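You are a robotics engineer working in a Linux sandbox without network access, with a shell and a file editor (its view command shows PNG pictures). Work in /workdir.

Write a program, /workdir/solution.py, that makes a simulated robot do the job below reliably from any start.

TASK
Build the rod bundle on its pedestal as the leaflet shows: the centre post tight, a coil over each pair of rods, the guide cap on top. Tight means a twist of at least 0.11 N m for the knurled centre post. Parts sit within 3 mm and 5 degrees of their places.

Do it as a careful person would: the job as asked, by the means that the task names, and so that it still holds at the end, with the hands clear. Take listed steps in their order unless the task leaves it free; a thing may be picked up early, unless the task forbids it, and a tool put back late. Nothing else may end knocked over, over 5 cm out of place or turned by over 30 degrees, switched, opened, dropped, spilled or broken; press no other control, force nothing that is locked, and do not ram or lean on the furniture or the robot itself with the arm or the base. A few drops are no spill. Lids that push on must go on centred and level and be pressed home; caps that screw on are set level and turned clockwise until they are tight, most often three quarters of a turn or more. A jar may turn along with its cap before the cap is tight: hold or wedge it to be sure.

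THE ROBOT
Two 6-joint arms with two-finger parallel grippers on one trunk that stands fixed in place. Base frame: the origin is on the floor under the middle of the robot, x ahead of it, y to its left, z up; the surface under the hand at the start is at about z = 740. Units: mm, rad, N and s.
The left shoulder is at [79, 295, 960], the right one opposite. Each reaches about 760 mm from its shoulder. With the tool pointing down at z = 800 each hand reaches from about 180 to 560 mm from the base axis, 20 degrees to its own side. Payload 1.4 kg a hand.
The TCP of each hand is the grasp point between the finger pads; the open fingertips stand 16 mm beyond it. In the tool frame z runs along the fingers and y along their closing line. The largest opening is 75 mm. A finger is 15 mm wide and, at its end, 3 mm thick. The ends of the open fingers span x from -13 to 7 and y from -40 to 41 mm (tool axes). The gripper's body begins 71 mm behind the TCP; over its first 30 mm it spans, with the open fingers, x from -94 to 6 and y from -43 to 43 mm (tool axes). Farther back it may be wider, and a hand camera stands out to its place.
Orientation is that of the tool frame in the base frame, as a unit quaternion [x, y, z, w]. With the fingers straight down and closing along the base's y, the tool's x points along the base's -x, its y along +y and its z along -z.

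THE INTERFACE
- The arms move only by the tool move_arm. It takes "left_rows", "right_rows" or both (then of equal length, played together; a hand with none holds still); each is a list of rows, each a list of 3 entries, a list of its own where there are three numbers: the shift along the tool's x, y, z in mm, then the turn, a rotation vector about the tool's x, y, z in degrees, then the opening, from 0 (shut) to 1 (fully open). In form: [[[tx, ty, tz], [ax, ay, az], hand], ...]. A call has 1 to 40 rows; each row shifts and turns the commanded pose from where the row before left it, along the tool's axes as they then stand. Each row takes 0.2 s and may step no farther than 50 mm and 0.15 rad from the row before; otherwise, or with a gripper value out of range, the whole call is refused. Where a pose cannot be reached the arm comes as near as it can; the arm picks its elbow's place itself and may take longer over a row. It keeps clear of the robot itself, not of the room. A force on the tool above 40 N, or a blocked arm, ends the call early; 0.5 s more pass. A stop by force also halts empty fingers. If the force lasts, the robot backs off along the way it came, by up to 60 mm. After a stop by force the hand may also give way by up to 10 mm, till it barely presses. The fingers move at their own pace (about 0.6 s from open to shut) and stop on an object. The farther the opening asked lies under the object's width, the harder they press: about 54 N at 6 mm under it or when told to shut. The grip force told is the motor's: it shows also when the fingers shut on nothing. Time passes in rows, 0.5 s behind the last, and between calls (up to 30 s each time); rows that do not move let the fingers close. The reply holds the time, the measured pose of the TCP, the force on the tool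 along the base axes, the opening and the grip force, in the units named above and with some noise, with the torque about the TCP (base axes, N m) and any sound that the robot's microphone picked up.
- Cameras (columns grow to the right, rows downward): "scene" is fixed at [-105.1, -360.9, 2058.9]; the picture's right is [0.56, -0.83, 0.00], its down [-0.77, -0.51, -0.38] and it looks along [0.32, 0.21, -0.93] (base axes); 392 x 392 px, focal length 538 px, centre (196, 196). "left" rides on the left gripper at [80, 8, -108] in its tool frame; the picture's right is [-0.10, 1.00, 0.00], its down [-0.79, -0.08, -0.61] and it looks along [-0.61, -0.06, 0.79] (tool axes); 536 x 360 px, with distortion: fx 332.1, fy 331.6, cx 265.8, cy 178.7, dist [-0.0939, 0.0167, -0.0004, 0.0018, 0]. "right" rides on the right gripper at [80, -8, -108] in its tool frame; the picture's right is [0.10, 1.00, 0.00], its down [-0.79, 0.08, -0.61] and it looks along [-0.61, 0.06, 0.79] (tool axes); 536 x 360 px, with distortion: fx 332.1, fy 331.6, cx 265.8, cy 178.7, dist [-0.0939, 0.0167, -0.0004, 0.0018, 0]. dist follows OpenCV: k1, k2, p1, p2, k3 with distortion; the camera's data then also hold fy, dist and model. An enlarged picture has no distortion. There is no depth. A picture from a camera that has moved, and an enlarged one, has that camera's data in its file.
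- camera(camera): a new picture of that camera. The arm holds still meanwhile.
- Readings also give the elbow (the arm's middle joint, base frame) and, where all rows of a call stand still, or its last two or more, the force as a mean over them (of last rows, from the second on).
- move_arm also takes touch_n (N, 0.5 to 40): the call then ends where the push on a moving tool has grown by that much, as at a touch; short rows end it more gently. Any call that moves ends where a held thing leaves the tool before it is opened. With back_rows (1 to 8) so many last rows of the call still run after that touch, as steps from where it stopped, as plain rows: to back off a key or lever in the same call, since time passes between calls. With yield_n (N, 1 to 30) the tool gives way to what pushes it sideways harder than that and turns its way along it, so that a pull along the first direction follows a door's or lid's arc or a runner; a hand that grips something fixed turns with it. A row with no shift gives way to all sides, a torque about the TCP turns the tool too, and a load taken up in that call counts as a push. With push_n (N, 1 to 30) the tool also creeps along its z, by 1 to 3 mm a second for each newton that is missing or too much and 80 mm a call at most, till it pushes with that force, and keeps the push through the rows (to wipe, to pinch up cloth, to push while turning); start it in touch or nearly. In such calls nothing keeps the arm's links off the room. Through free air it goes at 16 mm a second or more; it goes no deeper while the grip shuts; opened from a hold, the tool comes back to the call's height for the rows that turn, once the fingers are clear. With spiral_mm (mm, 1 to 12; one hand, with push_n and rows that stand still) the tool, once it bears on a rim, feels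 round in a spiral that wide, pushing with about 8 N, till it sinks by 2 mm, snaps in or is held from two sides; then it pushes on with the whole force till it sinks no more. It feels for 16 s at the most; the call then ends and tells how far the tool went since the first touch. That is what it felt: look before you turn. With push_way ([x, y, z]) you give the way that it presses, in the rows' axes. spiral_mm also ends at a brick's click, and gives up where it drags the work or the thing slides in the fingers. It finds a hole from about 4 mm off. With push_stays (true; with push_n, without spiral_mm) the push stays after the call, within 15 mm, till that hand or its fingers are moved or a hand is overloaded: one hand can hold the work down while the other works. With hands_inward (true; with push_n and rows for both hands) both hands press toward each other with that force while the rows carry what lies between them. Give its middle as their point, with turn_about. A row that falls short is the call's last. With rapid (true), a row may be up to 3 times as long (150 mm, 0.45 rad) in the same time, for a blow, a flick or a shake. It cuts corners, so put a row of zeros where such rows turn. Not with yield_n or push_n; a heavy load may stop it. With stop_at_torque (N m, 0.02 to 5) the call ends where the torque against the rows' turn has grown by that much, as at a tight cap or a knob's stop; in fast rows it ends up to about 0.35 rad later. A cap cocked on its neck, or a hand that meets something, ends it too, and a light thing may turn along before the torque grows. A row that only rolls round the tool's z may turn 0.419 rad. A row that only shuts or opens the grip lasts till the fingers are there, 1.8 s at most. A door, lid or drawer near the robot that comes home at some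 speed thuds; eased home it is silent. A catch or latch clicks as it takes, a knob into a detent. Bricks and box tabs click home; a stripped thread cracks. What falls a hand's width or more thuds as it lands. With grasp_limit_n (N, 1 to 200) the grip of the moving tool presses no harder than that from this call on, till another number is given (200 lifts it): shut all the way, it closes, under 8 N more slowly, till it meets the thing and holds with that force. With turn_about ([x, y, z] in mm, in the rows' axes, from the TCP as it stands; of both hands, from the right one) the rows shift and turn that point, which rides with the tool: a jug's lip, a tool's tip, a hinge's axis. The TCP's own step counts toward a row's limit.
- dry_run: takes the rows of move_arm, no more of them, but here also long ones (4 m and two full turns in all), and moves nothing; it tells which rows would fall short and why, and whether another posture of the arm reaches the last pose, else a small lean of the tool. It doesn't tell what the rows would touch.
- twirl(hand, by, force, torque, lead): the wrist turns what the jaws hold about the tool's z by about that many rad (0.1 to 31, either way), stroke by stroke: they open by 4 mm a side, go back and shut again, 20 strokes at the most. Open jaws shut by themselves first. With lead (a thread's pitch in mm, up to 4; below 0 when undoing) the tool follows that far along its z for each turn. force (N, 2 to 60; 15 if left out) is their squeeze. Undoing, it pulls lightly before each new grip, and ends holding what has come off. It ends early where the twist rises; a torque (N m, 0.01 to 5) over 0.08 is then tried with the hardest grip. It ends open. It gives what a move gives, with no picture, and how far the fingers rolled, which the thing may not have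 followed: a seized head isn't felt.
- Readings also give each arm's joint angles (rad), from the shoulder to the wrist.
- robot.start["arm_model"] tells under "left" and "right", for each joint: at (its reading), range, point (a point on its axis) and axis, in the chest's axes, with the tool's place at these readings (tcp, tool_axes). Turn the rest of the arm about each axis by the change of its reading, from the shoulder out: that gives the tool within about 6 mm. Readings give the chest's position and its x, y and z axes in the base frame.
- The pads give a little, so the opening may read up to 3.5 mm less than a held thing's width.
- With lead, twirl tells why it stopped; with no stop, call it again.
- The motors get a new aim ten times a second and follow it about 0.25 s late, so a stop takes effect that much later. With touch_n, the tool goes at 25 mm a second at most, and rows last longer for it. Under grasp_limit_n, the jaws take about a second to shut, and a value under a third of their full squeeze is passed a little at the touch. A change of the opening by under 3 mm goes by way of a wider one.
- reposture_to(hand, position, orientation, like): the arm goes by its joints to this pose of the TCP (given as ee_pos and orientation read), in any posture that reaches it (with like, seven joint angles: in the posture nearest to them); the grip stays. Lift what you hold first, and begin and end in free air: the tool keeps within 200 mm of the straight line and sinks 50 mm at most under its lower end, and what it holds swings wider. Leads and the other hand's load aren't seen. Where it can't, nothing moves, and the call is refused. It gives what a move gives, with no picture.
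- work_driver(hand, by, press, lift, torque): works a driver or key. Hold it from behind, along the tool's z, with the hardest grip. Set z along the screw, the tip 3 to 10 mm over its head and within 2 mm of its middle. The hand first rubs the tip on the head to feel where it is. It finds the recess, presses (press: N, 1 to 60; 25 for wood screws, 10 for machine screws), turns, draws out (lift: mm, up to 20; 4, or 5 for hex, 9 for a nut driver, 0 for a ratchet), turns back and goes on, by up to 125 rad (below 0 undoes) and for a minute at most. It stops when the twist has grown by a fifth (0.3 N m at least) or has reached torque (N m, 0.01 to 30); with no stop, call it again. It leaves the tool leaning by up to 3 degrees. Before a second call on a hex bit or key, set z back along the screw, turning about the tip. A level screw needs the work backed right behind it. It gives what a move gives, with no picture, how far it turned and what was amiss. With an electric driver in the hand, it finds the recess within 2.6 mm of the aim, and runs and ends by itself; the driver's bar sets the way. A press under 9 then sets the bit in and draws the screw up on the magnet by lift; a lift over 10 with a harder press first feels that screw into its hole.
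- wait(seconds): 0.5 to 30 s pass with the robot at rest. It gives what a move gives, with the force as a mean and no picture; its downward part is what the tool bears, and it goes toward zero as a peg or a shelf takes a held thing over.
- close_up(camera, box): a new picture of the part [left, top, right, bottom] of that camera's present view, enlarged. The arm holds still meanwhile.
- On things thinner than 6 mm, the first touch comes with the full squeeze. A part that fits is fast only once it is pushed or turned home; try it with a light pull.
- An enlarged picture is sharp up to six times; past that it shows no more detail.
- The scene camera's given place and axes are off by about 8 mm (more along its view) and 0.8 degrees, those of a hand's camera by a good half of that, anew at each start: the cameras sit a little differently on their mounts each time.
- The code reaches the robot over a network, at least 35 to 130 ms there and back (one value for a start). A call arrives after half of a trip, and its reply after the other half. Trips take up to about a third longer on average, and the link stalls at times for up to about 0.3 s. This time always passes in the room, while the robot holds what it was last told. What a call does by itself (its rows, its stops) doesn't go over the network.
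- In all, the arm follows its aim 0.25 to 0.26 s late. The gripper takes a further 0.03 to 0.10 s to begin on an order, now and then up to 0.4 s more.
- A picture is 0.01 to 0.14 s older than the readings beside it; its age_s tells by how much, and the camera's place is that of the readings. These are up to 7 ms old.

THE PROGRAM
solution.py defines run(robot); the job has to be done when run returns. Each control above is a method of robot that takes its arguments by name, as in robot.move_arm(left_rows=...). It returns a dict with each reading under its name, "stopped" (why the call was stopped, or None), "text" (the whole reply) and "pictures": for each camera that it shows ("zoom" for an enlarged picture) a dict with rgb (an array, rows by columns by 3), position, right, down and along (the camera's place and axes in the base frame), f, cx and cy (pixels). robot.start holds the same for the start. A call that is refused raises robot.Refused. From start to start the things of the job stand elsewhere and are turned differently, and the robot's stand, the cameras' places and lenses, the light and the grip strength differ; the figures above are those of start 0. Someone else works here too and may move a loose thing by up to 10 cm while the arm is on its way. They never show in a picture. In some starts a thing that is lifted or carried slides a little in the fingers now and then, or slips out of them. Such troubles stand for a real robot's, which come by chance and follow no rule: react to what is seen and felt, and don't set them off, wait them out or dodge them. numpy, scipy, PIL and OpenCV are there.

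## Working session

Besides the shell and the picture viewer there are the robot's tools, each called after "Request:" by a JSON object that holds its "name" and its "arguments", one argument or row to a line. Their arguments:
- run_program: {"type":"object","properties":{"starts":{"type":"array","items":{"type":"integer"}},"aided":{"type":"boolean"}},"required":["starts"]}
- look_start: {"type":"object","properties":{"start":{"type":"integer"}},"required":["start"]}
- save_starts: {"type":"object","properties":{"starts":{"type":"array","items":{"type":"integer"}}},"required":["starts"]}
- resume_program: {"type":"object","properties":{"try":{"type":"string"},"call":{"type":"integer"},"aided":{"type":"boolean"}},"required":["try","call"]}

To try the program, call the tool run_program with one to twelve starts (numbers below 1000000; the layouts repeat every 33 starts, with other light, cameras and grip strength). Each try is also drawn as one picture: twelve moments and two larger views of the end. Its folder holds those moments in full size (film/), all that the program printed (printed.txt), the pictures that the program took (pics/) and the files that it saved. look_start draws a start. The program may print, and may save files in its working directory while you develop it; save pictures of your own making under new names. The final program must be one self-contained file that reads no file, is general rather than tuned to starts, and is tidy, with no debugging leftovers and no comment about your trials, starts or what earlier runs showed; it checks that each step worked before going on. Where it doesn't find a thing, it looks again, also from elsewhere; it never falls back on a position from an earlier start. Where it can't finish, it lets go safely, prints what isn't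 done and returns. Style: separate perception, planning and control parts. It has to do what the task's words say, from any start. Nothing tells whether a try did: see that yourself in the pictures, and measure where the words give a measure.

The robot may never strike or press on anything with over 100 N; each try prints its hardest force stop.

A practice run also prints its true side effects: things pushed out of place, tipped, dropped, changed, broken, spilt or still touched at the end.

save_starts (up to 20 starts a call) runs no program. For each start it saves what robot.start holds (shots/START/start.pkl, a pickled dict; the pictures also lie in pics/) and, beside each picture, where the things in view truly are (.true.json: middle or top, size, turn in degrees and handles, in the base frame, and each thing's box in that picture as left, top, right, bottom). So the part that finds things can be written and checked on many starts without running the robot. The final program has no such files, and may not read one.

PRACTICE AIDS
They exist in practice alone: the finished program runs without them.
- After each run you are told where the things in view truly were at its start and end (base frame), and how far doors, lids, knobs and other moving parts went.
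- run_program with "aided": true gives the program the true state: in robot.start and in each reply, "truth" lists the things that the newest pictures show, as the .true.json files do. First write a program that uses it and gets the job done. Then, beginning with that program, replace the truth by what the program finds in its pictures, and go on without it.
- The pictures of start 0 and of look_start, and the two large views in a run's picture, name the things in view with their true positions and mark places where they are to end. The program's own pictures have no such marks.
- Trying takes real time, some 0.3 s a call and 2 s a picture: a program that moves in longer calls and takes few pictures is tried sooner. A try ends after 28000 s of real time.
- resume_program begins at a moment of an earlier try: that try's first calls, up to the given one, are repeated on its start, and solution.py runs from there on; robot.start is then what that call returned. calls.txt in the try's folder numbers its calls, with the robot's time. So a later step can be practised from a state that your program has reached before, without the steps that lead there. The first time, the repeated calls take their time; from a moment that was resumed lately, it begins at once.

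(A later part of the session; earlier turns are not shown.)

```bash
cd /workdir && cat > tab.py <<'E'
import json,pickle,glob
for i in range(35):
    th={}
    for c in ['scene','left','right']:
        for t in json.load(open(f'shots/{i}/pics/000_{c}.true.json'))['things']:
            th[(t['name'],tuple(t['centre']))]=t
    d=pickle.load(open(f'shots/{i}/start.pkl','rb'))
    print('==',i,'L',d['left_ee_pos'],'R',d['right_ee_pos'],'cam',[round(x) for x in d['pictures']['scene']['position']],d['pictures']['scene']['f'],d['pictures']['scene']['rgb'].shape,d['pictures']['left']['rgb'].shape,d['pictures']['left']['f'])
    s={}
    for t in th.values():
        s.setdefault(t['name'],[]).append(t)
    for n,l in s.items():
        if 'rod' in n and 'blue' in n:
            print('   rods',len(l),[tuple(int(x) for x in t['centre'][:2]) for t in (l[0],l[-1])],l[0]['centre'][2],l[0]['yaw'],l[0]['size'])
        else:
            print('  ',n[-10:],[(*[int(x) for x in t['centre']],int(t['yaw']),t['tilt']) for t in l],l[0]['size'])
E
python3 tab.py
```

```text
== 0 L [332.2, 215.1, 992.4] R [320.5, -98.6, 971.9] cam [-105, -361, 2059] 538.5 (392, 392, 3) (360, 536, 3) 332.1
   rod collar [(233, -294, 772, -3, 0)] [88.0, 88.0, 65.0]
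   rods 8 [(386, 212), (430, 98)] 810.0 -90.0 [8.0, 8.0, 120.0]
   opper coil [(251, 206, 757, -172, 0), (271, -23, 757, 6, 0), (391, 296, 757, -88, 0), (331, 234, 765, 180, 0)] [20.0, 39.0, 34.0]
   guide cap [(424, -371, 765, 78, 0)] [78.0, 78.0, 34.0]
   entre post [(421, -153, 765, -65, 61)] [22.0, 22.0, 64.0]
   g pedestal [(380, -60, 761, -90, 0)] [164.0, 164.0, 42.0]
== 1 L [263.4, 295.1, 970.2] R [271.3, 15.8, 971.4] cam [158, -122, 1821] 411.0 (392, 392, 3) (360, 536, 3) 332.1
   rod collar [(319, -121, 776, -137, 12)] [88.0, 88.0, 65.0]
   rods 8 [(436, 308), (482, 195)] 810.0 -89.0 [8.0, 8.0, 120.0]
   opper coil [(355, 298, 765, -51, 0), (588, 352, 757, 125, 0), (329, 418, 757, 52, 0), (366, 239, 765, -179, 0)] [20.0, 39.0, 34.0]
   guide cap [(282, -267, 757, -105, 0)] [78.0, 78.0, 34.0]
   entre post [(582, -325, 772, 42, 0)] [22.0, 22.0, 64.0]
   g pedestal [(430, 40, 761, -90, 0)] [164.0, 164.0, 42.0]
== 2 L [340.6, 196.3, 971.1] R [272.0, -30.9, 970.9] cam [-171, -275, 2216] 511.9 (392, 392, 3) (360, 536, 3) 332.1
   rod collar [(235, -226, 772, -23, 0)] [88.0, 88.0, 65.0]
   rods 8 [(404, 201), (443, 85)] 810.0 -93.0 [8.0, 8.0, 120.0]
   opper coil [(443, 302, 757, 53, 0), (404, 417, 757, 174, 0), (253, 179, 757, -24, 0), (502, 203, 761, -101, 13)] [20.0, 39.0, 34.0]
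   guide cap [(505, -480, 757, -126, 0)] [78.0, 78.0, 34.0]
   entre post [(448, -196, 780, 152, 0)] [22.0, 22.0, 64.0]
   g pedestal [(380, -60, 761, -90, 0)] [164.0, 164.0, 42.0]
== 3 L [350.7, 305.8, 971.6] R [273.2, -12.7, 970.8] cam [-310, -697, 2266] 538.5 (392, 392, 3) (360, 536, 3) 332.1
   rod collar [(315, -217, 780, 12, 0)] [88.0, 88.0, 65.0]
   rods 8 [(386, 312), (430, 198)] 810.0 -90.0 [8.0, 8.0, 120.0]
   opper coil [(410, 385, 750, -70, 90), (296, 483, 757, 168, 0), (363, 461, 757, -59, 0), (217, -63, 757, 149, 0)] [20.0, 39.0, 34.0]
   guide cap [(479, -259, 765, -85, 0)] [78.0, 78.0, 34.0]
   entre post [(215, 108, 772, -113, 0)] [22.0, 22.0, 64.0]
   rod board [(380, 255, 753, -90, 0)] [200.0, 170.0, 26.0]
== 4 L [313.4, 239.6, 1006.9] R [270.5, -43.8, 1003.7] cam [-33, -298, 2191] 538.5 (392, 392, 3) (360, 536, 3) 332.1
   rod collar [(277, -281, 780, -21, 0)] [88.0, 88.0, 65.0]
   rods 8 [(386, 212), (430, 98)] 810.0 -90.0 [8.0, 8.0, 120.0]
   opper coil [(193, 129, 757, -138, 0), (299, 124, 765, -48, 0), (224, -136, 757, 9, 0), (450, 272, 761, 180, 14)] [20.0, 39.0, 34.0]
   guide cap [(525, -413, 757, 32, 0)] [78.0, 78.0, 34.0]
   entre post [(249, -420, 772, 93, 0)] [22.0, 22.0, 64.0]
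   g pedestal [(380, -60, 761, -90, 0)] [164.0, 164.0, 42.0]
== 5 L [305.3, 137.4, 971.3] R [299.2, -146.3, 971.0] cam [160, -336, 1854] 371.0 (392, 392, 3) (360, 536, 3) 332.1
   rod collar [(382, -282, 780, -118, 0)] [88.0, 88.0, 65.0]
   rods 8 [(467, 169), (532, 66)] 810.0 -79.0 [8.0, 8.0, 120.0]
   opper coil [(406, 272, 757, 107, 0), (344, -158, 757, 74, 0), (599, 407, 757, 61, 0), (299, -1, 757, -163, 0)] [20.0, 39.0, 34.0]
   guide cap [(576, -474, 757, -93, 0)] [78.0, 78.0, 34.0]
   entre post [(529, -269, 780, -103, 0)] [22.0, 22.0, 64.0]
   g pedestal [(480, -110, 761, -90, 0)] [164.0, 164.0, 42.0]
== 6 L [304.2, 135.6, 971.4] R [304.9, -133.0, 1009.9] cam [221, -181, 1784] 475.5 (392, 392, 3) (360, 536, 3) 332.1
   rod collar [(321, -264, 772, 101, 0)] [88.0, 88.0, 65.0]
   rods 8 [(486, 162), (530, 48)] 810.0 -90.0 [8.0, 8.0, 120.0]
   opper coil [(306, 9, 757, 79, 0), (347, 168, 757, 136, 0), (320, 106, 757, -107, 0), (599, 174, 757, -168, 0)] [20.0, 39.0, 34.0]
   guide cap [(536, -365, 765, 21, 0)] [78.0, 78.0, 34.0]
   entre post [(298, -95, 772, 71, 0)] [22.0, 22.0, 64.0]
   rod board [(480, 105, 753, -90, 0)] [200.0, 170.0, 26.0]
== 7 L [278.5, 181.9, 1024.5] R [264.7, -80.2, 1025.8] cam [15, -18, 1473] 202.6 (392, 392, 3) (360, 536, 3) 332.1
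   rod collar [(311, -254, 780, 86, 0)] [88.0, 88.0, 65.0]
   rods 8 [(386, 162), (430, 48)] 810.0 -90.0 [8.0, 8.0, 120.0]
   opper coil [(479, 292, 757, -99, 0), (239, 240, 757, 170, 0), (261, -64, 757, 143, 0), (383, 263, 757, 161, 0)] [20.0, 39.0, 34.0]
   guide cap [(342, -530, 757, -132, 0)] [78.0, 78.0, 34.0]
   entre post [(316, -347, 780, 167, 0)] [22.0, 22.0, 64.0]
   g pedestal [(380, -110, 761, -90, 0)] [164.0, 164.0, 42.0]
== 8 L [169.8, 532.9, 971.4] R [273.4, 2.1, 971.6] cam [107, -51, 1806] 356.5 (392, 392, 3) (360, 536, 3) 332.1
   rod collar [(420, -125, 781, -89, 0)] [88.0, 88.0, 65.0]
   rods 8 [(372, 312), (420, 200)] 810.0 -88.0 [8.0, 8.0, 120.0]
   opper coil [(434, 422, 757, -170, 0), (253, 192, 750, 114, 90), (419, 355, 765, 62, 0), (632, 444, 757, 176, 0)] [20.0, 39.0, 34.0]
   guide cap [(287, -124, 763, -109, 9)] [78.0, 78.0, 34.0]
   entre post [(452, -344, 772, 172, 0)] [22.0, 22.0, 64.0]
   g pedestal [(380, 40, 761, -90, 0)] [164.0, 164.0, 42.0]
== 9 L [364.1, 256.1, 970.7] R [267.6, -50.1, 971.5] cam [131, -69, 1804] 420.9 (392, 392, 3) (360, 536, 3) 332.1
   rod collar [(328, -245, 772, 65, 0)] [88.0, 88.0, 65.0]
   rods 8 [(486, 262), (530, 148)] 810.0 -90.0 [8.0, 8.0, 120.0]
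   opper coil [(386, 370, 757, -161, 0), (311, 57, 757, 147, 0), (655, 336, 757, 65, 0), (515, 334, 750, -84, 90)] [20.0, 39.0, 34.0]
   guide cap [(538, -347, 765, 159, 0)] [78.0, 78.0, 34.0]
   entre post [(462, -159, 780, 156, 0)] [22.0, 22.0, 64.0]
   rod board [(480, 205, 753, -90, 0)] [200.0, 170.0, 26.0]
== 10 L [251.8, 104.0, 1018.6] R [293.9, -157.4, 970.8] cam [117, -294, 1858] 358.7 (392, 392, 3) (360, 536, 3) 332.1
   rod collar [(291, -330, 776, -122, 19)] [88.0, 88.0, 65.0]
   rods 8 [(457, 116), (492, -1)] 810.0 -95.0 [8.0, 8.0, 120.0]
   opper coil [(447, 213, 757, 141, 0), (385, -15, 765, 124, 0), (311, -38, 757, -114, 0), (325, 131, 757, 7, 0)] [20.0, 39.0, 34.0]
   guide cap [(526, -554, 757, -167, 0)] [78.0, 78.0, 34.0]
   entre post [(259, -478, 772, -77, 0)] [22.0, 22.0, 64.0]
   g pedestal [(430, -160, 761, -90, 0)] [164.0, 164.0, 42.0]
== 11 L [273.8, 284.3, 991.6] R [269.0, -41.5, 971.5] cam [23, 14, 1479] 151.8 (392, 392, 3) (360, 536, 3) 332.1
   rod collar [(462, -177, 781, -90, 0)] [88.0, 88.0, 65.0]
   rods 8 [(436, 262), (480, 148)] 810.0 -90.0 [8.0, 8.0, 120.0]
   opper coil [(690, 295, 757, 140, 0), (411, 387, 757, 22, 0), (303, 274, 757, -165, 0), (388, 489, 757, -170, 0)] [20.0, 39.0, 34.0]
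   guide cap [(286, -259, 757, -83, 0)] [78.0, 78.0, 34.0]
   entre post [(592, -283, 772, 132, 0)] [22.0, 22.0, 64.0]
   g pedestal [(430, -10, 761, -90, 0)] [164.0, 164.0, 42.0]
== 12 L [232.8, 490.2, 1018.9] R [266.7, -60.3, 971.2] cam [-15, 18, 2188] 538.5 (392, 392, 3) (360, 536, 3) 332.1
   rod collar [(321, -191, 775, 68, 17)] [88.0, 88.0, 65.0]
   rods 8 [(436, 262), (480, 148)] 810.0 -90.0 [8.0, 8.0, 120.0]
   opper coil [(529, 235, 762, 76, 16), (274, 217, 757, 155, 0), (347, 367, 757, -97, 0), (254, -62, 757, 57, 0)] [20.0, 39.0, 34.0]
   guide cap [(499, -340, 763, 47, 10)] [78.0, 78.0, 34.0]
   entre post [(528, -125, 772, 124, 0)] [22.0, 22.0, 64.0]
   g pedestal [(430, -10, 761, -90, 0)] [164.0, 164.0, 42.0]
== 13 L [306.9, 131.6, 1009.7] R [317.4, -104.6, 971.3] cam [20, -16, 1476] 172.1 (392, 392, 3) (360, 536, 3) 332.1
   rod collar [(422, -271, 781, -87, 1)] [88.0, 88.0, 65.0]
   rods 8 [(446, 151), (492, 38)] 810.0 -89.0 [8.0, 8.0, 120.0]
   opper coil [(451, 340, 757, 78, 0), (279, 284, 757, 62, 0), (395, 100, 765, 23, 0), (307, -98, 757, 81, 0)] [20.0, 39.0, 34.0]
   entre post [(302, -367, 772, -95, 0)] [22.0, 22.0, 64.0]
   g pedestal [(430, -110, 761, -90, 0)] [164.0, 164.0, 42.0]
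   rod board [(441, 94, 753, -89, 0)] [200.0, 170.0, 26.0]
== 14 L [251.1, 478.9, 997.0] R [314.8, -111.2, 971.0] cam [-254, -567, 1963] 538.5 (392, 392, 3) (360, 536, 3) 332.1
   rod collar [(403, -400, 772, 118, 0)] [88.0, 88.0, 65.0]
   rods 8 [(442, 270), (484, 156)] 810.0 -91.0 [8.0, 8.0, 120.0]
   opper coil [(252, 129, 757, 97, 0), (343, 355, 757, -173, 0), (300, -180, 757, -6, 0), (278, 22, 757, -65, 0)] [20.0, 39.0, 34.0]
   guide cap [(548, -305, 762, 94, 7)] [78.0, 78.0, 34.0]
   entre post [(298, -245, 772, -151, 0)] [22.0, 22.0, 64.0]
   g pedestal [(430, -10, 761, -90, 0)] [164.0, 164.0, 42.0]
== 15 L [299.4, 256.2, 997.4] R [273.7, -18.5, 971.3] cam [76, -53, 1848] 479.5 (392, 392, 3) (360, 536, 3) 332.1
   rod collar [(365, -195, 781, -30, 1)] [88.0, 88.0, 65.0]
   rods 8 [(374, 254), (416, 139)] 810.0 -91.0 [8.0, 8.0, 120.0]
   opper coil [(235, 41, 757, -106, 0), (221, 124, 757, 30, 0), (498, 375, 757, -129, 0), (393, 361, 757, 6, 0)] [20.0, 39.0, 34.0]
   guide cap [(516, -321, 762, -176, 7)] [78.0, 78.0, 34.0]
   entre post [(473, -191, 780, 147, 0)] [22.0, 22.0, 64.0]
   g pedestal [(380, -10, 761, -90, 0)] [164.0, 164.0, 42.0]
== 16 L [267.7, 288.5, 1022.5] R [272.8, 15.9, 972.6] cam [166, -510, 1533] 393.7 (392, 392, 3) (360, 536, 3) 332.1
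   rod collar [(430, -118, 780, 59, 0)] [88.0, 88.0, 65.0]
   rods 8 [(486, 312), (530, 198)] 810.0 -90.0 [8.0, 8.0, 120.0]
   opper coil [(550, 519, 757, -173, 0), (664, 467, 757, 11, 0), (432, 299, 765, 30, 0), (357, 111, 757, -31, 0)] [20.0, 39.0, 34.0]
   guide cap [(507, -268, 765, 4, 0)] [78.0, 78.0, 34.0]
   entre post [(358, -258, 780, -103, 0)] [22.0, 22.0, 64.0]
   g pedestal [(480, 40, 761, -90, 0)] [164.0, 164.0, 42.0]
== 17 L [263.5, 73.7, 1011.5] R [337.3, -204.2, 971.1] cam [23, -8, 1478] 180.9 (392, 392, 3) (360, 536, 3) 332.1
   rod collar [(538, -497, 772, 50, 0)] [88.0, 88.0, 65.0]
   rods 8 [(436, 162), (480, 48)] 810.0 -90.0 [8.0, 8.0, 120.0]
   opper coil [(299, -94, 757, 169, 0), (265, 107, 757, 17, 0), (642, 165, 757, -51, 0), (398, 329, 757, -7, 0)] [20.0, 39.0, 34.0]
   guide cap [(338, -299, 762, -82, 8)] [78.0, 78.0, 34.0]
   entre post [(565, -327, 764, 88, 64)] [22.0, 22.0, 64.0]
   g pedestal [(430, -110, 761, -90, 0)] [164.0, 164.0, 42.0]
== 18 L [357.5, 217.5, 970.3] R [264.8, -67.7, 971.4] cam [146, -109, 1734] 390.3 (392, 392, 3) (360, 536, 3) 332.1
   rod collar [(480, -264, 780, -169, 0)] [88.0, 88.0, 65.0]
   rods 8 [(416, 254), (468, 143)] 810.0 -86.0 [8.0, 8.0, 120.0]
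   opper coil [(530, 94, 750, 130, 90), (676, 248, 757, 180, 0), (376, 459, 757, 46, 0), (467, 323, 750, -90, 90)] [20.0, 39.0, 34.0]
   guide cap [(281, -239, 757, -56, 0)] [78.0, 78.0, 34.0]
   entre post [(303, -19, 772, 95, 0)] [22.0, 22.0, 64.0]
   rod board [(414, 197, 753, -86, 0)] [200.0, 170.0, 26.0]
== 19 L [268.3, 47.1, 972.4] R [300.7, -142.8, 1028.3] cam [20, -22, 1478] 187.3 (392, 392, 3) (360, 536, 3) 332.1
   rod collar [(378, -503, 772, 7, 0)] [88.0, 88.0, 65.0]
   rods 8 [(495, 160), (548, 49)] 810.0 -86.0 [8.0, 8.0, 120.0]
   opper coil [(343, 151, 757, 95, 0), (334, -16, 757, -149, 0), (334, 60, 757, -38, 0), (348, -99, 757, -45, 0)] [20.0, 39.0, 34.0]
   guide cap [(683, -391, 757, -54, 0)] [78.0, 78.0, 34.0]
   entre post [(351, -236, 772, -30, 0)] [22.0, 22.0, 64.0]
   rod board [(494, 102, 753, -86, 0)] [200.0, 170.0, 26.0]
== 20 L [300.6, 142.7, 1010.3] R [299.5, -143.1, 970.5] cam [137, -236, 1826] 349.8 (392, 392, 3) (360, 536, 3) 332.1
   rod collar [(333, -395, 772, -73, 0)] [88.0, 88.0, 65.0]
   rods 8 [(486, 162), (530, 48)] 810.0 -90.0 [8.0, 8.0, 120.0]
   opper coil [(423, 290, 757, -176, 0), (617, 269, 757, 164, 0), (327, -78, 757, -1, 0), (595, 32, 750, 147, 90)] [20.0, 39.0, 34.0]
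   guide cap [(583, -423, 763, 99, 10)] [78.0, 78.0, 34.0]
   entre post [(351, -227, 772, 117, 0)] [22.0, 22.0, 64.0]
   g pedestal [(480, -110, 761, -90, 0)] [164.0, 164.0, 42.0]
== 21 L [292.0, 159.3, 1001.1] R [267.8, -56.3, 971.4] cam [169, -232, 1831] 343.4 (392, 392, 3) (360, 536, 3) 332.1
   rod collar [(325, -366, 772, -23, 0)] [88.0, 88.0, 65.0]
   rods 8 [(486, 212), (530, 98)] 810.0 -90.0 [8.0, 8.0, 120.0]
   opper coil [(553, 301, 757, 84, 0), (536, 358, 757, 92, 0), (342, 223, 757, -31, 0), (446, 240, 765, 31, 0)] [20.0, 39.0, 34.0]
   guide cap [(588, -358, 764, -132, 11)] [78.0, 78.0, 34.0]
   entre post [(508, -154, 766, -19, 58)] [22.0, 22.0, 64.0]
   g pedestal [(480, -60, 761, -90, 0)] [164.0, 164.0, 42.0]
== 22 L [234.7, 491.9, 1027.6] R [268.5, -43.5, 971.4] cam [-158, 174, 2124] 538.5 (392, 392, 3) (360, 536, 3) 332.1
   rod collar [(392, -191, 780, 179, 0)] [88.0, 88.0, 65.0]
   rods 8 [(454, 271), (490, 154)] 810.0 -94.0 [8.0, 8.0, 120.0]
   opper coil [(302, 25, 757, 94, 0), (291, 212, 757, 152, 0), (308, -91, 757, 78, 0), (262, 127, 757, -176, 0)] [20.0, 39.0, 34.0]
   guide cap [(481, -321, 765, -52, 0)] [78.0, 78.0, 34.0]
   entre post [(303, -153, 772, 157, 0)] [22.0, 22.0, 64.0]
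   g pedestal [(430, -10, 761, -90, 0)] [164.0, 164.0, 42.0]
== 23 L [344.3, 264.4, 970.0] R [271.1, -28.8, 971.6] cam [224, -584, 1593] 514.2 (392, 392, 3) (360, 536, 3) 332.1
   rod collar [(324, -157, 772, -15, 0)] [88.0, 88.0, 65.0]
   rods 8 [(509, 202), (541, 84)] 810.0 -96.0 [8.0, 8.0, 120.0]
   opper coil [(440, 126, 765, 13, 0), (348, -2, 757, -12, 0), (564, 319, 757, -131, 0), (469, 411, 757, 84, 0)] [20.0, 39.0, 34.0]
   guide cap [(546, -294, 765, 38, 0)] [78.0, 78.0, 34.0]
   entre post [(441, -279, 780, 92, 0)] [22.0, 22.0, 64.0]
   g pedestal [(480, -60, 761, -90, 0)] [164.0, 164.0, 42.0]
== 24 L [238.5, 487.9, 1017.8] R [313.7, -114.7, 970.9] cam [38, 111, 2146] 538.5 (392, 392, 3) (360, 536, 3) 332.1
   rod collar [(508, -323, 780, -131, 0)] [88.0, 88.0, 65.0]
   rods 8 [(436, 262), (480, 148)] 810.0 -90.0 [8.0, 8.0, 120.0]
   opper coil [(543, 188, 750, -174, 90), (390, 437, 757, 105, 0), (318, 203, 757, -83, 0), (317, 112, 757, -21, 0)] [20.0, 39.0, 34.0]
   guide cap [(287, -163, 757, 2, 0)] [78.0, 78.0, 34.0]
   entre post [(473, -161, 780, 177, 0)] [22.0, 22.0, 64.0]
   g pedestal [(430, -10, 761, -90, 0)] [164.0, 164.0, 42.0]
== 25 L [283.8, 172.1, 992.0] R [267.8, -45.6, 971.3] cam [193, -570, 1609] 385.0 (392, 392, 3) (360, 536, 3) 332.1
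   rod collar [(384, -221, 772, -10, 0)] [88.0, 88.0, 65.0]
   rods 8 [(519, 206), (570, 95)] 810.0 -86.0 [8.0, 8.0, 120.0]
   opper coil [(360, 265, 757, -105, 0), (583, 382, 757, 74, 0), (388, 16, 757, 18, 0), (438, 100, 765, 97, 0)] [20.0, 39.0, 34.0]
   guide cap [(580, -331, 765, 140, 0)] [78.0, 78.0, 34.0]
   entre post [(485, -399, 780, -100, 0)] [22.0, 22.0, 64.0]
   g pedestal [(530, -60, 761, -90, 0)] [164.0, 164.0, 42.0]
== 26 L [291.3, 266.5, 996.0] R [270.2, -44.2, 1004.3] cam [141, 54, 1832] 462.8 (392, 392, 3) (360, 536, 3) 332.1
   rod collar [(328, -97, 772, 81, 0)] [88.0, 88.0, 65.0]
   rods 8 [(487, 322), (524, 206)] 810.0 -93.0 [8.0, 8.0, 120.0]
   opper coil [(407, 249, 765, 84, 0), (635, 396, 757, -2, 0), (335, 11, 757, 119, 0), (337, 147, 757, 99, 0)] [20.0, 39.0, 34.0]
   guide cap [(337, -279, 757, 50, 0)] [78.0, 78.0, 34.0]
   entre post [(588, 37, 772, -92, 0)] [22.0, 22.0, 64.0]
   rod board [(478, 266, 753, -93, 0)] [200.0, 170.0, 26.0]
== 27 L [265.1, 60.6, 997.4] R [277.3, -184.8, 1031.4] cam [16, -20, 1474] 158.2 (392, 392, 3) (360, 536, 3) 332.1
   rod collar [(241, -468, 772, -162, 0)] [88.0, 88.0, 65.0]
   rods 8 [(386, 112), (430, -2)] 810.0 -90.0 [8.0, 8.0, 120.0]
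   opper coil [(513, 254, 757, 92, 0), (496, 198, 757, -78, 0), (262, -153, 757, 81, 0), (221, 57, 757, 146, 0)] [20.0, 39.0, 34.0]
   guide cap [(411, -500, 765, -97, 12)] [78.0, 78.0, 34.0]
   entre post [(327, -298, 780, 38, 0)] [22.0, 22.0, 64.0]
   rod board [(380, 55, 753, -90, 0)] [200.0, 170.0, 26.0]
== 28 L [292.0, 161.9, 1004.6] R [264.3, -68.9, 971.1] cam [29, -237, 1771] 406.6 (392, 392, 3) (360, 536, 3) 332.1
   rod collar [(257, -354, 772, 69, 0)] [88.0, 88.0, 65.0]
   rods 8 [(386, 212), (430, 98)] 810.0 -90.0 [8.0, 8.0, 120.0]
   opper coil [(493, 208, 750, 11, 90), (229, 172, 757, 78, 0), (252, -50, 757, 140, 0), (596, 238, 757, -7, 0)] [20.0, 39.0, 34.0]
   guide cap [(241, -142, 757, -173, 0)] [78.0, 78.0, 34.0]
   entre post [(395, -382, 780, -31, 0)] [22.0, 22.0, 64.0]
   g pedestal [(380, -60, 761, -90, 0)] [164.0, 164.0, 42.0]
== 29 L [327.7, 220.8, 1007.2] R [269.0, -49.8, 970.7] cam [79, -232, 1820] 325.8 (392, 392, 3) (360, 536, 3) 332.1
   rod collar [(266, -331, 776, -169, 18)] [88.0, 88.0, 65.0]
   rods 8 [(386, 262), (430, 148)] 810.0 -90.0 [8.0, 8.0, 120.0]
   opper coil [(623, 342, 757, -95, 0), (479, 337, 757, 169, 0), (481, 201, 762, 56, 24), (213, 80, 757, -163, 0)] [20.0, 39.0, 34.0]
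   guide cap [(412, -384, 762, 111, 8)] [78.0, 78.0, 34.0]
   entre post [(229, -114, 772, -81, 0)] [22.0, 22.0, 64.0]
   g pedestal [(380, -10, 761, -90, 0)] [164.0, 164.0, 42.0]
== 30 L [312.0, 116.4, 971.9] R [342.6, -194.2, 970.8] cam [69, -327, 1777] 341.9 (392, 392, 3) (360, 536, 3) 332.1
   rod collar [(457, -342, 780, 119, 0)] [88.0, 88.0, 65.0]
   rods 8 [(486, 112), (530, -2)] 810.0 -90.0 [8.0, 8.0, 120.0]
   opper coil [(333, 145, 757, 137, 0), (384, -36, 762, 116, 19), (575, 91, 762, 57, 21), (425, 207, 757, -53, 0)] [20.0, 39.0, 34.0]
   guide cap [(494, -535, 761, 95, 7)] [78.0, 78.0, 34.0]
   entre post [(367, -480, 772, 15, 0)] [22.0, 22.0, 64.0]
   g pedestal [(480, -160, 761, -90, 0)] [164.0, 164.0, 42.0]
== 31 L [319.6, 232.9, 1000.9] R [265.5, -64.9, 971.3] cam [207, -615, 1567] 369.3 (392, 392, 3) (360, 536, 3) 332.1
   rod collar [(469, -230, 781, 62, 1)] [88.0, 88.0, 65.0]
   rods 8 [(495, 221), (547, 110)] 810.0 -86.0 [8.0, 8.0, 120.0]
   opper coil [(526, 316, 757, -171, 0), (357, 300, 757, 16, 0), (348, 247, 757, 101, 0), (432, 213, 765, -177, 0)] [20.0, 39.0, 34.0]
   guide cap [(338, -400, 757, -15, 0)] [78.0, 78.0, 34.0]
   entre post [(422, -409, 772, -142, 0)] [22.0, 22.0, 64.0]
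   g pedestal [(480, -60, 761, -90, 0)] [164.0, 164.0, 42.0]
== 32 L [307.4, 133.6, 971.0] R [303.7, -135.4, 1015.0] cam [67, -247, 1822] 327.9 (392, 392, 3) (360, 536, 3) 332.1
   rod collar [(264, -377, 772, -24, 0)] [88.0, 88.0, 65.0]
   rods 8 [(398, 164), (447, 52)] 810.0 -87.0 [8.0, 8.0, 120.0]
   opper coil [(239, 273, 757, 106, 0), (445, 227, 761, -171, 14), (213, -103, 757, 123, 0), (212, 129, 757, 28, 0)] [20.0, 39.0, 34.0]
   guide cap [(520, -412, 757, 80, 0)] [78.0, 78.0, 34.0]
   entre post [(378, -481, 772, -36, 0)] [22.0, 22.0, 64.0]
   rod board [(395, 107, 753, -87, 0)] [200.0, 170.0, 26.0]
== 33 L [342.9, 197.1, 971.0] R [268.4, -68.1, 1018.2] cam [18, -12, 1474] 153.7 (392, 392, 3) (360, 536, 3) 332.1
   rod collar [(233, -294, 772, -3, 0)] [88.0, 88.0, 65.0]
   rods 8 [(386, 212), (430, 98)] 810.0 -90.0 [8.0, 8.0, 120.0]
   opper coil [(251, 206, 757, -172, 0), (271, -23, 757, 6, 0), (391, 296, 757, -88, 0), (331, 234, 765, 180, 0)] [20.0, 39.0, 34.0]
   guide cap [(424, -371, 765, 78, 0)] [78.0, 78.0, 34.0]
   entre post [(421, -153, 765, -65, 61)] [22.0, 22.0, 64.0]
   rod board [(380, 155, 753, -90, 0)] [200.0, 170.0, 26.0]
== 34 L [290.5, 333.8, 970.4] R [272.1, -9.1, 971.2] cam [90, 39, 1821] 436.4 (392, 392, 3) (360, 536, 3) 332.1
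   rod collar [(319, -121, 776, -137, 12)] [88.0, 88.0, 65.0]
   rods 8 [(436, 308), (482, 195)] 810.0 -89.0 [8.0, 8.0, 120.0]
   opper coil [(355, 298, 765, -51, 0), (588, 352, 757, 125, 0), (329, 418, 757, 52, 0), (366, 239, 765, -179, 0)] [20.0, 39.0, 34.0]
   guide cap [(282, -267, 757, -105, 0)] [78.0, 78.0, 34.0]
   entre post [(582, -325, 772, 42, 0)] [22.0, 22.0, 64.0]
   g pedestal [(430, 40, 761, -90, 0)] [164.0, 164.0, 42.0]
```

```bash
cd /workdir && cat > solution.py <<'E'
import numpy as np, cv2
from scipy.spatial.transform import Rotation as Rot
def save(name,p): cv2.imwrite(name+'.png',p['rgb'][:,:,::-1])
def run(robot):
    print(robot.start.keys())
    print([m for m in dir(robot) if not m.startswith('_')])
    r=robot.close_up(camera='scene',box=[160,0,270,110]); print(r['text']); print({k:v for k,v in r['pictures']['zoom'].items() if k!='rgb'}, r['pictures']['zoom']['rgb'].shape)
    r=robot.close_up(camera='scene',box=[250,30,360,140])
    r=robot.close_up(camera='scene',box=[160,60,270,170])
    r=robot.close_up(camera='scene',box=[240,80,350,190])
    r=robot.close_up(camera='scene',box=[160,0,360,200]);print(r['pictures']['zoom']['rgb'].shape)
    for k in range(3):
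        r=robot.move_arm(right_rows=[[[0,-40,0],[0,0,0],1]]*2); print(r['text']); print(r.keys(), r['pictures'].keys())
    for k in range(3):
        r=robot.move_arm(right_rows=[[[0,0,0],[0,0,0],1]]); print(r['right_ee_pos'],r['t'])
    for k in range(6):
        r=robot.move_arm(right_rows=[[[0,0,1],[0,0,0],1]]); print(r['right_ee_pos'],r['t'])
    r=robot.close_up(camera='right',box=[0,0,536,360]);print({k:v for k,v in r['pictures']['zoom'].items() if k!='rgb'}, r['pictures']['zoom']['rgb'].shape)
    r=robot.close_up(camera='right',box=[200,100,300,200]);print({k:v for k,v in r['pictures']['zoom'].items() if k!='rgb'}, r['pictures']['zoom']['rgb'].shape)
    r=robot.close_up(camera='right',box=[200,100,400,150]);print({k:v for k,v in r['pictures']['zoom'].items() if k!='rgb'}, r['pictures']['zoom']['rgb'].shape)
    r=robot.close_up(camera='right',box=[200,100,230,130]);print({k:v for k,v in r['pictures']['zoom'].items() if k!='rgb'}, r['pictures']['zoom']['rgb'].shape)
    r=robot.camera(camera='right');print(r['text']);print({k:v for k,v in r['pictures']['right'].items() if k!='rgb'})
    r=robot.dry_run(right_rows=[[[-500,0,0],[0,0,0],1]]);print(r)
E
```

```text
(no output)
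```

Request:
{"name": "run_program", "arguments": {
  "starts": [1],
  "aided": true
}}

```text
start 1: the program ran to its end; ended at 11 s after 23 calls; force stops 0; side effects: none; picture: runs/004_start1/film.png
truly, at the start (base frame, mm): rod collar middle [319.0, -121.0, 776.0], turned -137.0 degrees; blue-tipped rod middle [436.0, 308.0, 810.0], turned -89.0 degrees; blue-tipped rod middle [437.0, 270.0, 810.0], turned -89.0 degrees; blue-tipped rod middle [437.0, 232.0, 810.0], turned -89.0 degrees; blue-tipped rod middle [438.0, 194.0, 810.0], turned -89.0 degrees; blue-tipped rod middle [480.0, 309.0, 810.0], turned -89.0 degrees; blue-tipped rod middle [481.0, 271.0, 810.0], turned -89.0 degrees; blue-tipped rod middle [481.0, 233.0, 810.0], turned -89.0 degrees; blue-tipped rod middle [482.0, 195.0, 810.0], turned -89.0 degrees; tied copper coil middle [355.0, 298.0, 765.0], turned -51.0 degrees; tied copper coil middle [588.0, 352.0, 757.0], turned 125.0 degrees; tied copper coil middle [329.0, 418.0, 757.0], turned 52.0 degrees; tied copper coil middle [366.0, 239.0, 765.0], turned -179.0 degrees; guide cap middle [282.0, -267.0, 757.0], turned -105.0 degrees; knurled centre post middle [582.0, -325.0, 772.0], turned 42.0 degrees; setting pedestal middle [430.0, 40.0, 761.0], turned -90.0 degrees
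truly, at the end (base frame, mm): rod collar middle [319.0, -121.0, 776.0], turned -137.0 degrees; blue-tipped rod middle [436.0, 308.0, 810.0], turned -89.0 degrees; blue-tipped rod middle [437.0, 270.0, 810.0], turned -89.0 degrees; blue-tipped rod middle [437.0, 232.0, 810.0], turned -89.0 degrees; blue-tipped rod middle [438.0, 194.0, 810.0], turned -89.0 degrees; blue-tipped rod middle [480.0, 309.0, 810.0], turned -89.0 degrees; blue-tipped rod middle [481.0, 271.0, 810.0], turned -89.0 degrees; blue-tipped rod middle [481.0, 233.0, 810.0], turned -89.0 degrees; blue-tipped rod middle [482.0, 195.0, 810.0], turned -89.0 degrees; tied copper coil middle [355.0, 298.0, 765.0], turned -51.0 degrees; tied copper coil middle [588.0, 352.0, 757.0], turned 125.0 degrees; tied copper coil middle [329.0, 418.0, 757.0], turned 52.0 degrees; tied copper coil middle [366.0, 239.0, 765.0], turned -179.0 degrees; guide cap middle [282.0, -267.0, 757.0], turned -105.0 degrees; knurled centre post middle [582.0, -325.0, 772.0], turned 42.0 degrees; collar board middle [430.0, -175.0, 749.0], turned -90.0 degrees
ould fall short': 'row 1 (row 1: joint 4 at its end (1 is at the shoulder); short by 311.0 mm and 0.0 rad; no clear posture reaches the last pose from here)', 'truth': [{'name': 'rod collar', 'centre': [319.0, -121.0, 776.0], 'size': [88.0, 88.0, 65.0], 'yaw': -137.0, 'tilt': 12, 'foot_top_z': [731.0, 820.0]}, {'name': 'blue-tipped rod', 'centre': [436.0, 308.0, 810.0], 'size': [8.0, 8.0, 120.0], 'yaw': -89.0, 'tilt': 0, 'foot_top_z': [750.0, 870.0]}, {'name': 'blue-tipped rod', 'centre': [437.0, 270.0, 810.0], 'size': [8.0, 8.0, 120.0], 'yaw': -89.0, 'tilt': 0, 'foot_top_z': [750.0, 870.0]}, {'name': 'blue-tipped rod', 'centre': [437.0, 232.0, 810.0], 'size': [8.0, 8.0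, 120.0], 'yaw': -89.0, 'tilt': 0, 'foot_top_z': [750.0, 870.0]}, {'name': 'blue-tipped rod', 'centre': [438.0, 194.0, 810.0], 'size': [8.0, 8.0, 120.0], 'yaw': -89.0, 'tilt': 0, 'foot_top_z': [750.0, 870.0]}, {'name': 'blue-tipped rod', 'centre': [480.0, 309.0, 810.0], 'size': [8.0, 8.0, 120.0], 'yaw': -89.0, 'tilt': 0, 'foot_top_z': [750.0, 870.0]}, {'name': 'blue-tipped rod', 'centre': [481.0, 271.0, 810.0], 'size': [8.0, 8.0, 120.0], 'yaw': -89.0, 'tilt': 0, 'foot_top_z': [750.0, 870.0]}, {'name': 'blue-tipped rod', 'centre': [481.0, 233.0, 810.0], 'size': [8.0, 8.0, 120.0], 'yaw': -89.0, 'tilt': 0, 'foot_top_z': [750.0, 870.0]}, {'name': 'blue-tipped rod', 'centre': [482.0, 195.0, 810.0], 'size': [8.0, 8.0, 120.0], 'yaw': -89.0, 'tilt': 0, 'foot_top_z': [750.0, 870.0]}, {'name': 'tied copper coil', 'centre': [355.0, 298.0, 765.0], 'size': [20.0, 39.0, 34.0], 'yaw': -51.0, 'tilt': 0, 'foot_top_z': [748.0, 782.0]}, {'name': 'tied copper coil', 'centre': [588.0, 352.0, 757.0], 'size': [20.0, 39.0, 34.0], 'yaw': 125.0, 'tilt': 0, 'foot_top_z': [740.0, 774.0]}, {'name': 'tied copper coil', 'centre': [329.0, 418.0, 757.0], 'size': [20.0, 39.0, 34.0], 'yaw': 52.0, 'tilt': 0, 'foot_top_z': [740.0, 774.0]}, {'name': 'tied copper coil', 'centre': [366.0, 239.0, 765.0], 'size': [20.0, 39.0, 34.0], 'yaw': -179.0, 'tilt': 0, 'foot_top_z': [748.0, 782.0]}, {'name': 'guide cap', 'centre': [282.0, -267.0, 757.0], 'size': [78.0, 78.0, 34.0], 'yaw': -105.0, 'tilt': 0, 'foot_top_z': [740.0, 774.0]}, {'name': 'knurled centre post', 'centre': [582.0, -325.0, 772.0], 'size': [22.0, 22.0, 64.0], 'yaw': 42.0, 'tilt': 0, 'foot_top_z': [740.0, 804.0]}, {'name': 'collar board', 'centre': [430.0, -175.0, 749.0], 'size': [200.0, 170.0, 18.0], 'yaw': -90.0, 'tilt': 0, 'foot_top_z': [740.0, 758.0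]}], 'pictures': {}}
```

```bash
cd /workdir && ls -R runs/004_start1 | head -80; cut -c1-900 runs/004_start1/printed.txt; cat runs/004_start1/calls.txt
```

```text
runs/004_start1:
calls.txt
film
film.png
pics
printed.txt
solution.py

runs/004_start1/film:
00_0s.png
01_0s.png
02_6s.png
03_6s.png
04_6s.png
05_6s.png
06_11s.png
07_11s.png
08_11s.png
09_11s.png
10_11s.png
11_11s.png

runs/004_start1/pics:
000_left.json
000_left.png
000_right.json
000_right.png
000_scene.json
000_scene.png
001_zoom.json
001_zoom.png
002_zoom.json
002_zoom.png
003_zoom.json
003_zoom.png
004_zoom.json
004_zoom.png
005_zoom.json
005_zoom.png
019_zoom.json
019_zoom.png
020_zoom.json
020_zoom.png
021_zoom.json
021_zoom.png
023_zoom.json
023_zoom.png
024_right.json
024_right.png
dict_keys(['stopped', 'text', 't', 'left_ee_pos', 'left_orientation', 'left_wrist_force', 'left_moment', 'left_grip_width', 'left_grip_force', 'left_joint angles', 'left_elbow', 'right_ee_pos', 'right_orientation', 'right_wrist_force', 'right_moment', 'right_grip_width', 'right_grip_force', 'right_joint angles', 'right_elbow', 'chest position', 'chest axes', 'truth', 'pictures', 'arm_model'])
['Refused', 'start']
3.56 times; it has an f, cx and cy of its own
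{'position': array([ 157.6, -121.8, 1821.2]), 'right': array([ 0.4826, -0.8758,  0.    ]), 'down': array([-0.8487, -0.4677, -0.2468]), 'along': array([ 0.2162,  0.1191, -0.9691]), 'f': 1464.8, 'cx': 128.3, 'cy': 698.5, 'age_s': 0.041} (392, 392, 3)
(392, 392, 3)
t: 1.4
left_ee_pos: [263.3, 295.3, 970.2]
left_orientation: [0.0, 1.0, 0.003, 0.001]
left_wrist_force: [-0.6, -0.2, -0.1]
left_moment: [0.03, 0.0, 0.01]
left_grip_width: 75.0
left_grip_force: 0.1
left_joint angles: [0.023, -0.094, 0.0, 1.955, 1.281, 1.578, 0.023]
left_elbow: [54.0, 302.3, 1224.9]
right_ee_pos: [271.7, -63.0, 968.2]
right_orientation: [0.0, 1.0, 0.002, -0.003]
right_wrist_force: [3.7, 4.0, 1.7]
right_moment: [-0.05, 0.06, -0.06]
right_grip_width: 75.2
right_grip_force: 0.0
right_joint angles: [0.744, 0.297, 0.0, 1.531, 1.318, 1.564, 0.745]
right_elbow: [131.5, -232.9, 1212.8]
right joints allow a turn about the tool's z of: [1.222, -2.967]
chest position: [-0.2, 0.1, 960.0]
chest axes: [[1.0, 0.0, 0.0], [0.0, 1.0, 0.0], [0.0, 0.0, 1.0]]
dict_keys(['stopped', 'text', 't', 'left_ee_pos', 'left_orientation', 'left_wrist_force', 'left_moment', 'left_grip_width', 'left_grip_force', 'left_joint angles', 'left_elbow', 'right_ee_pos', 'right_orientation', 'right_wrist_force', 'right_moment', 'right_grip_width', 'right_grip_force', 'right_joint angles', 'right_elbow', "right joints allow a turn about the tool's z of", 'chest position', 'chest axes', 'truth', 'pictures']) dict_keys([])
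t: 2.4
left_ee_pos: [263.3, 295.2, 970.2]
left_orientation: [0.0, 1.0, 0.003, 0.001]
left_wrist_force: [0.1, 0.3, 0.0]
left_moment: [0.01, 0.0, -0.03]
left_grip_width: 75.0
left_grip_force: 0.0
left_joint angles: [0.024, -0.094, 0.0, 1.953, 1.281, 1.578, 0.023]
left_elbow: [54.0, 302.3, 1224.9]
right_ee_pos: [272.3, -142.7, 969.9]
right_orientation: [0.0, 1.0, 0.001, -0.004]
right_wrist_force: [2.4, 2.1, 0.7]
right_moment: [-0.07, 0.01, -0.06]
right_grip_width: 75.2
right_grip_force: 0.1
right_joint angles: [0.546, 0.115, 0.0, 1.745, 1.288, 1.566, 0.546]
right_elbow: [103.9, -271.4, 1221.1]
right joints allow a turn about the tool's z of: [1.571, -2.793]
chest position: [-0.2, 0.1, 960.0]
chest axes: [[1.0, 0.0, 0.0], [0.0, 1.0, 0.0], [0.0, 0.0, 1.0]]
dict_keys(['stopped', 'text', 't', 'left_ee_pos', 'left_orientation', 'left_wrist_force', 'left_moment', 'left_grip_width', 'left_grip_force', 'left_joint angles', 'left_elbow', 'right_ee_pos', 'right_orientation', 'right_wrist_force', 'right_moment', 'right_grip_width', 'right_grip_force', 'right_joint angles', 'right_elbow', "right joints allow a turn about the tool's z of", 'chest position', 'chest axes', 'truth', 'pictures']) dict_keys([])
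t: 3.4
left_ee_pos: [263.3, 295.3, 970.2]
left_orientation: [0.0, 1.0, 0.003, 0.001]
left_wrist_force: [-0.4, -0.1, 0.3]
left_moment: [0.03, 0.0, -0.03]
left_grip_width: 75.0
left_grip_force: 0.1
left_joint angles: [0.023, -0.094, 0.0, 1.955, 1.281, 1.578, 0.023]
left_elbow: [54.0, 302.3, 1224.9]
right_ee_pos: [272.8, -223.8, 968.7]
right_orientation: [-0.001, 1.0, 0.001, -0.003]
right_wrist_force: [3.5, 2.5, 2.0]
right_moment: [-0.02, 0.05, -0.04]
right_grip_width: 75.2
right_grip_force: 0.1
right_joint angles: [0.286, -0.01, 0.0, 1.881, 1.276, 1.567, 0.284]
right_elbow: [76.3, -296.7, 1222.0]
right joints allow a turn about the tool's z of: [1.745, -2.443]
chest position: [-0.2, 0.1, 960.0]
chest axes: [[1.0, 0.0, 0.0], [0.0, 1.0, 0.0], [0.0, 0.0, 1.0]]
dict_keys(['stopped', 'text', 't', 'left_ee_pos', 'left_orientation', 'left_wrist_force', 'left_moment', 'left_grip_width', 'left_grip_force', 'left_joint angles', 'left_elbow', 'right_ee_pos', 'right_orientation', 'right_wrist_force', 'right_moment', 'right_grip_width', 'right_grip_force', 'right_joint angles', 'right_elbow', "right joints allow a turn about the tool's z of", 'chest position', 'chest axes', 'truth', 'pictures']) dict_keys([])
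[272.6, -224.0, 968.6] 4.2
[272.6, -224.0, 968.6] 5.0
[272.5, -224.0, 968.6] 5.7
[272.7, -224.2, 968.6] 6.5
[273.1, -224.2, 968.3] 7.3
[272.7, -223.8, 966.9] 8.1
[272.5, -224.2, 966.1] 8.9
[272.8, -224.2, 965.7] 9.7
[273.2, -224.3, 964.5] 10.5
{'position': array([ 194. , -231.4, 1072.6]), 'right': array([-0.0971,  0.9953,  0.0021]), 'down': array([0.7899, 0.0758, 0.6085]), 'along': array([ 0.6054,  0.0608, -0.7936]), 'f': 300.3, 'cx': 267.3, 'cy': 177.0, 'age_s': 0.034} (357, 536, 3)
{'position': array([ 194. , -231.4, 1072.6]), 'right': array([-0.0971,  0.9953,  0.0021]), 'down': array([0.7899, 0.0758, 0.6085]), 'along': array([ 0.6054,  0.0608, -0.7936]), 'f': 1175.0, 'cx': 324.8, 'cy': 281.5, 'age_s': 0.027} (357, 536, 3)
{'position': array([ 194. , -231.4, 1072.6]), 'right': array([-0.0971,  0.9953,  0.0021]), 'down': array([0.7899, 0.0758, 0.6085]), 'along': array([ 0.6054,  0.0608, -0.7936]), 'f': 876.1, 'cx': 175.4, 'cy': 322.5, 'age_s': 0.018} (357, 536, 3)
{'position': array([ 194. , -231.4, 1072.5]), 'right': array([-0.0971,  0.9953,  0.0021]), 'down': array([0.7899, 0.0758, 0.6085]), 'along': array([ 0.6054,  0.0607, -0.7936]), 'f': 3877.3, 'cx': 865.9, 'cy': 929.0, 'age_s': 0.041} (357, 536, 3)
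taken
{'position': array([ 194. , -231.4, 1072.5]), 'right': array([-0.0971,  0.9953,  0.0021]), 'down': array([0.7899, 0.0758, 0.6085]), 'along': array([ 0.6054,  0.0607, -0.7936]), 'f': 332.1, 'cx': 265.8, 'cy': 178.7, 'fy': 331.6, 'dist': array([-0.0939,  0.0167, -0.0004,  0.0018,  0.    ]), 'model': 'radial', 'age_s': 0.021}
{'stopped': None, 'text': 'right hand would fall short: row 1 (row 1: joint 4 at its end (1 is at the shoulder); short by 311.0 mm and 0.0 rad; no clear posture reaches the last pose from here)', 'right hand would fall short': 'row 1 (row 1: joint 4 at its end (1 is at the shoulder); short by 311.0 mm and 0.0 rad; no clear posture reaches the last pose from here)', 'truth': [{'name': 'rod collar', 'centre': [319.0, -121.0, 776.0], 'size': [88.0, 88.0, 65.0], 'yaw': -137.0, 'tilt': 12, 'foot_top_z': [731.0, 820.0]}, {'name': 'blue-tipped rod', 'centre': [436.0, 308.0, 810.0], 'size': [8.0, 8.0, 120.0], 'yaw': -89.0, 'tilt': 0, 'foot_top_z': [750.0, 870.0]}, {'name': 'blue-tipped rod', 'centre': [437.0, 270.0, 810.0], 'size': [8.0, 8.0, 120.0], 'yaw': -89.0, 'tilt': 0, 'foot_top_z': [750.0, 870.0]}, {'name': 'blue-tipped rod', 'centre': [437.0, 232.0, 810.0], 'size': [8.0, 8.0, 120.0], 'ya
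1 0.1 s close_up
2 0.1 s close_up
3 0.2 s close_up
4 0.3 s close_up
5 0.4 s close_up
6 1.4 s move_arm
7 2.4 s move_arm
8 3.4 s move_arm
9 4.2 s move_arm
10 5.0 s move_arm
11 5.7 s move_arm
12 6.5 s move_arm
13 7.3 s move_arm
14 8.1 s move_arm
15 8.9 s move_arm
16 9.7 s move_arm
17 10.5 s move_arm
18 10.6 s close_up
19 10.7 s close_up
20 10.8 s close_up
21 10.9 s close_up
22 11.0 s camera
23 11.1 s dry_run
```

```bash
cd /workdir && cat > mont.py <<'E'
import sys
from PIL import Image, ImageDraw
# usage: mont.py out cols scale files...
out,cols,sc=sys.argv[1],int(sys.argv[2]),float(sys.argv[3]); fs=sys.argv[4:]
ims=[Image.open(f).convert('RGB') for f in fs]
w=int(max(i.width for i in ims)*sc);h=int(max(i.height for i in ims)*sc)
rows=(len(ims)+cols-1)//cols
W=Image.new('RGB',(cols*w,rows*h))
for j,im in enumerate(ims):
    im=im.resize((int(im.width*sc),int(im.height*sc)),Image.LANCZOS)
    ImageDraw.Draw(im).text((2,2),fs[j].split('/')[-1][:-4],fill=(255,255,0))
    W.paste(im,((j%cols)*w,(j//cols)*h))
W.save(out)
E
python3 mont.py v/a.png 2 1.8 runs/004_start1/pics/00[1-4]_zoom.png
```

```text
(no output)
```

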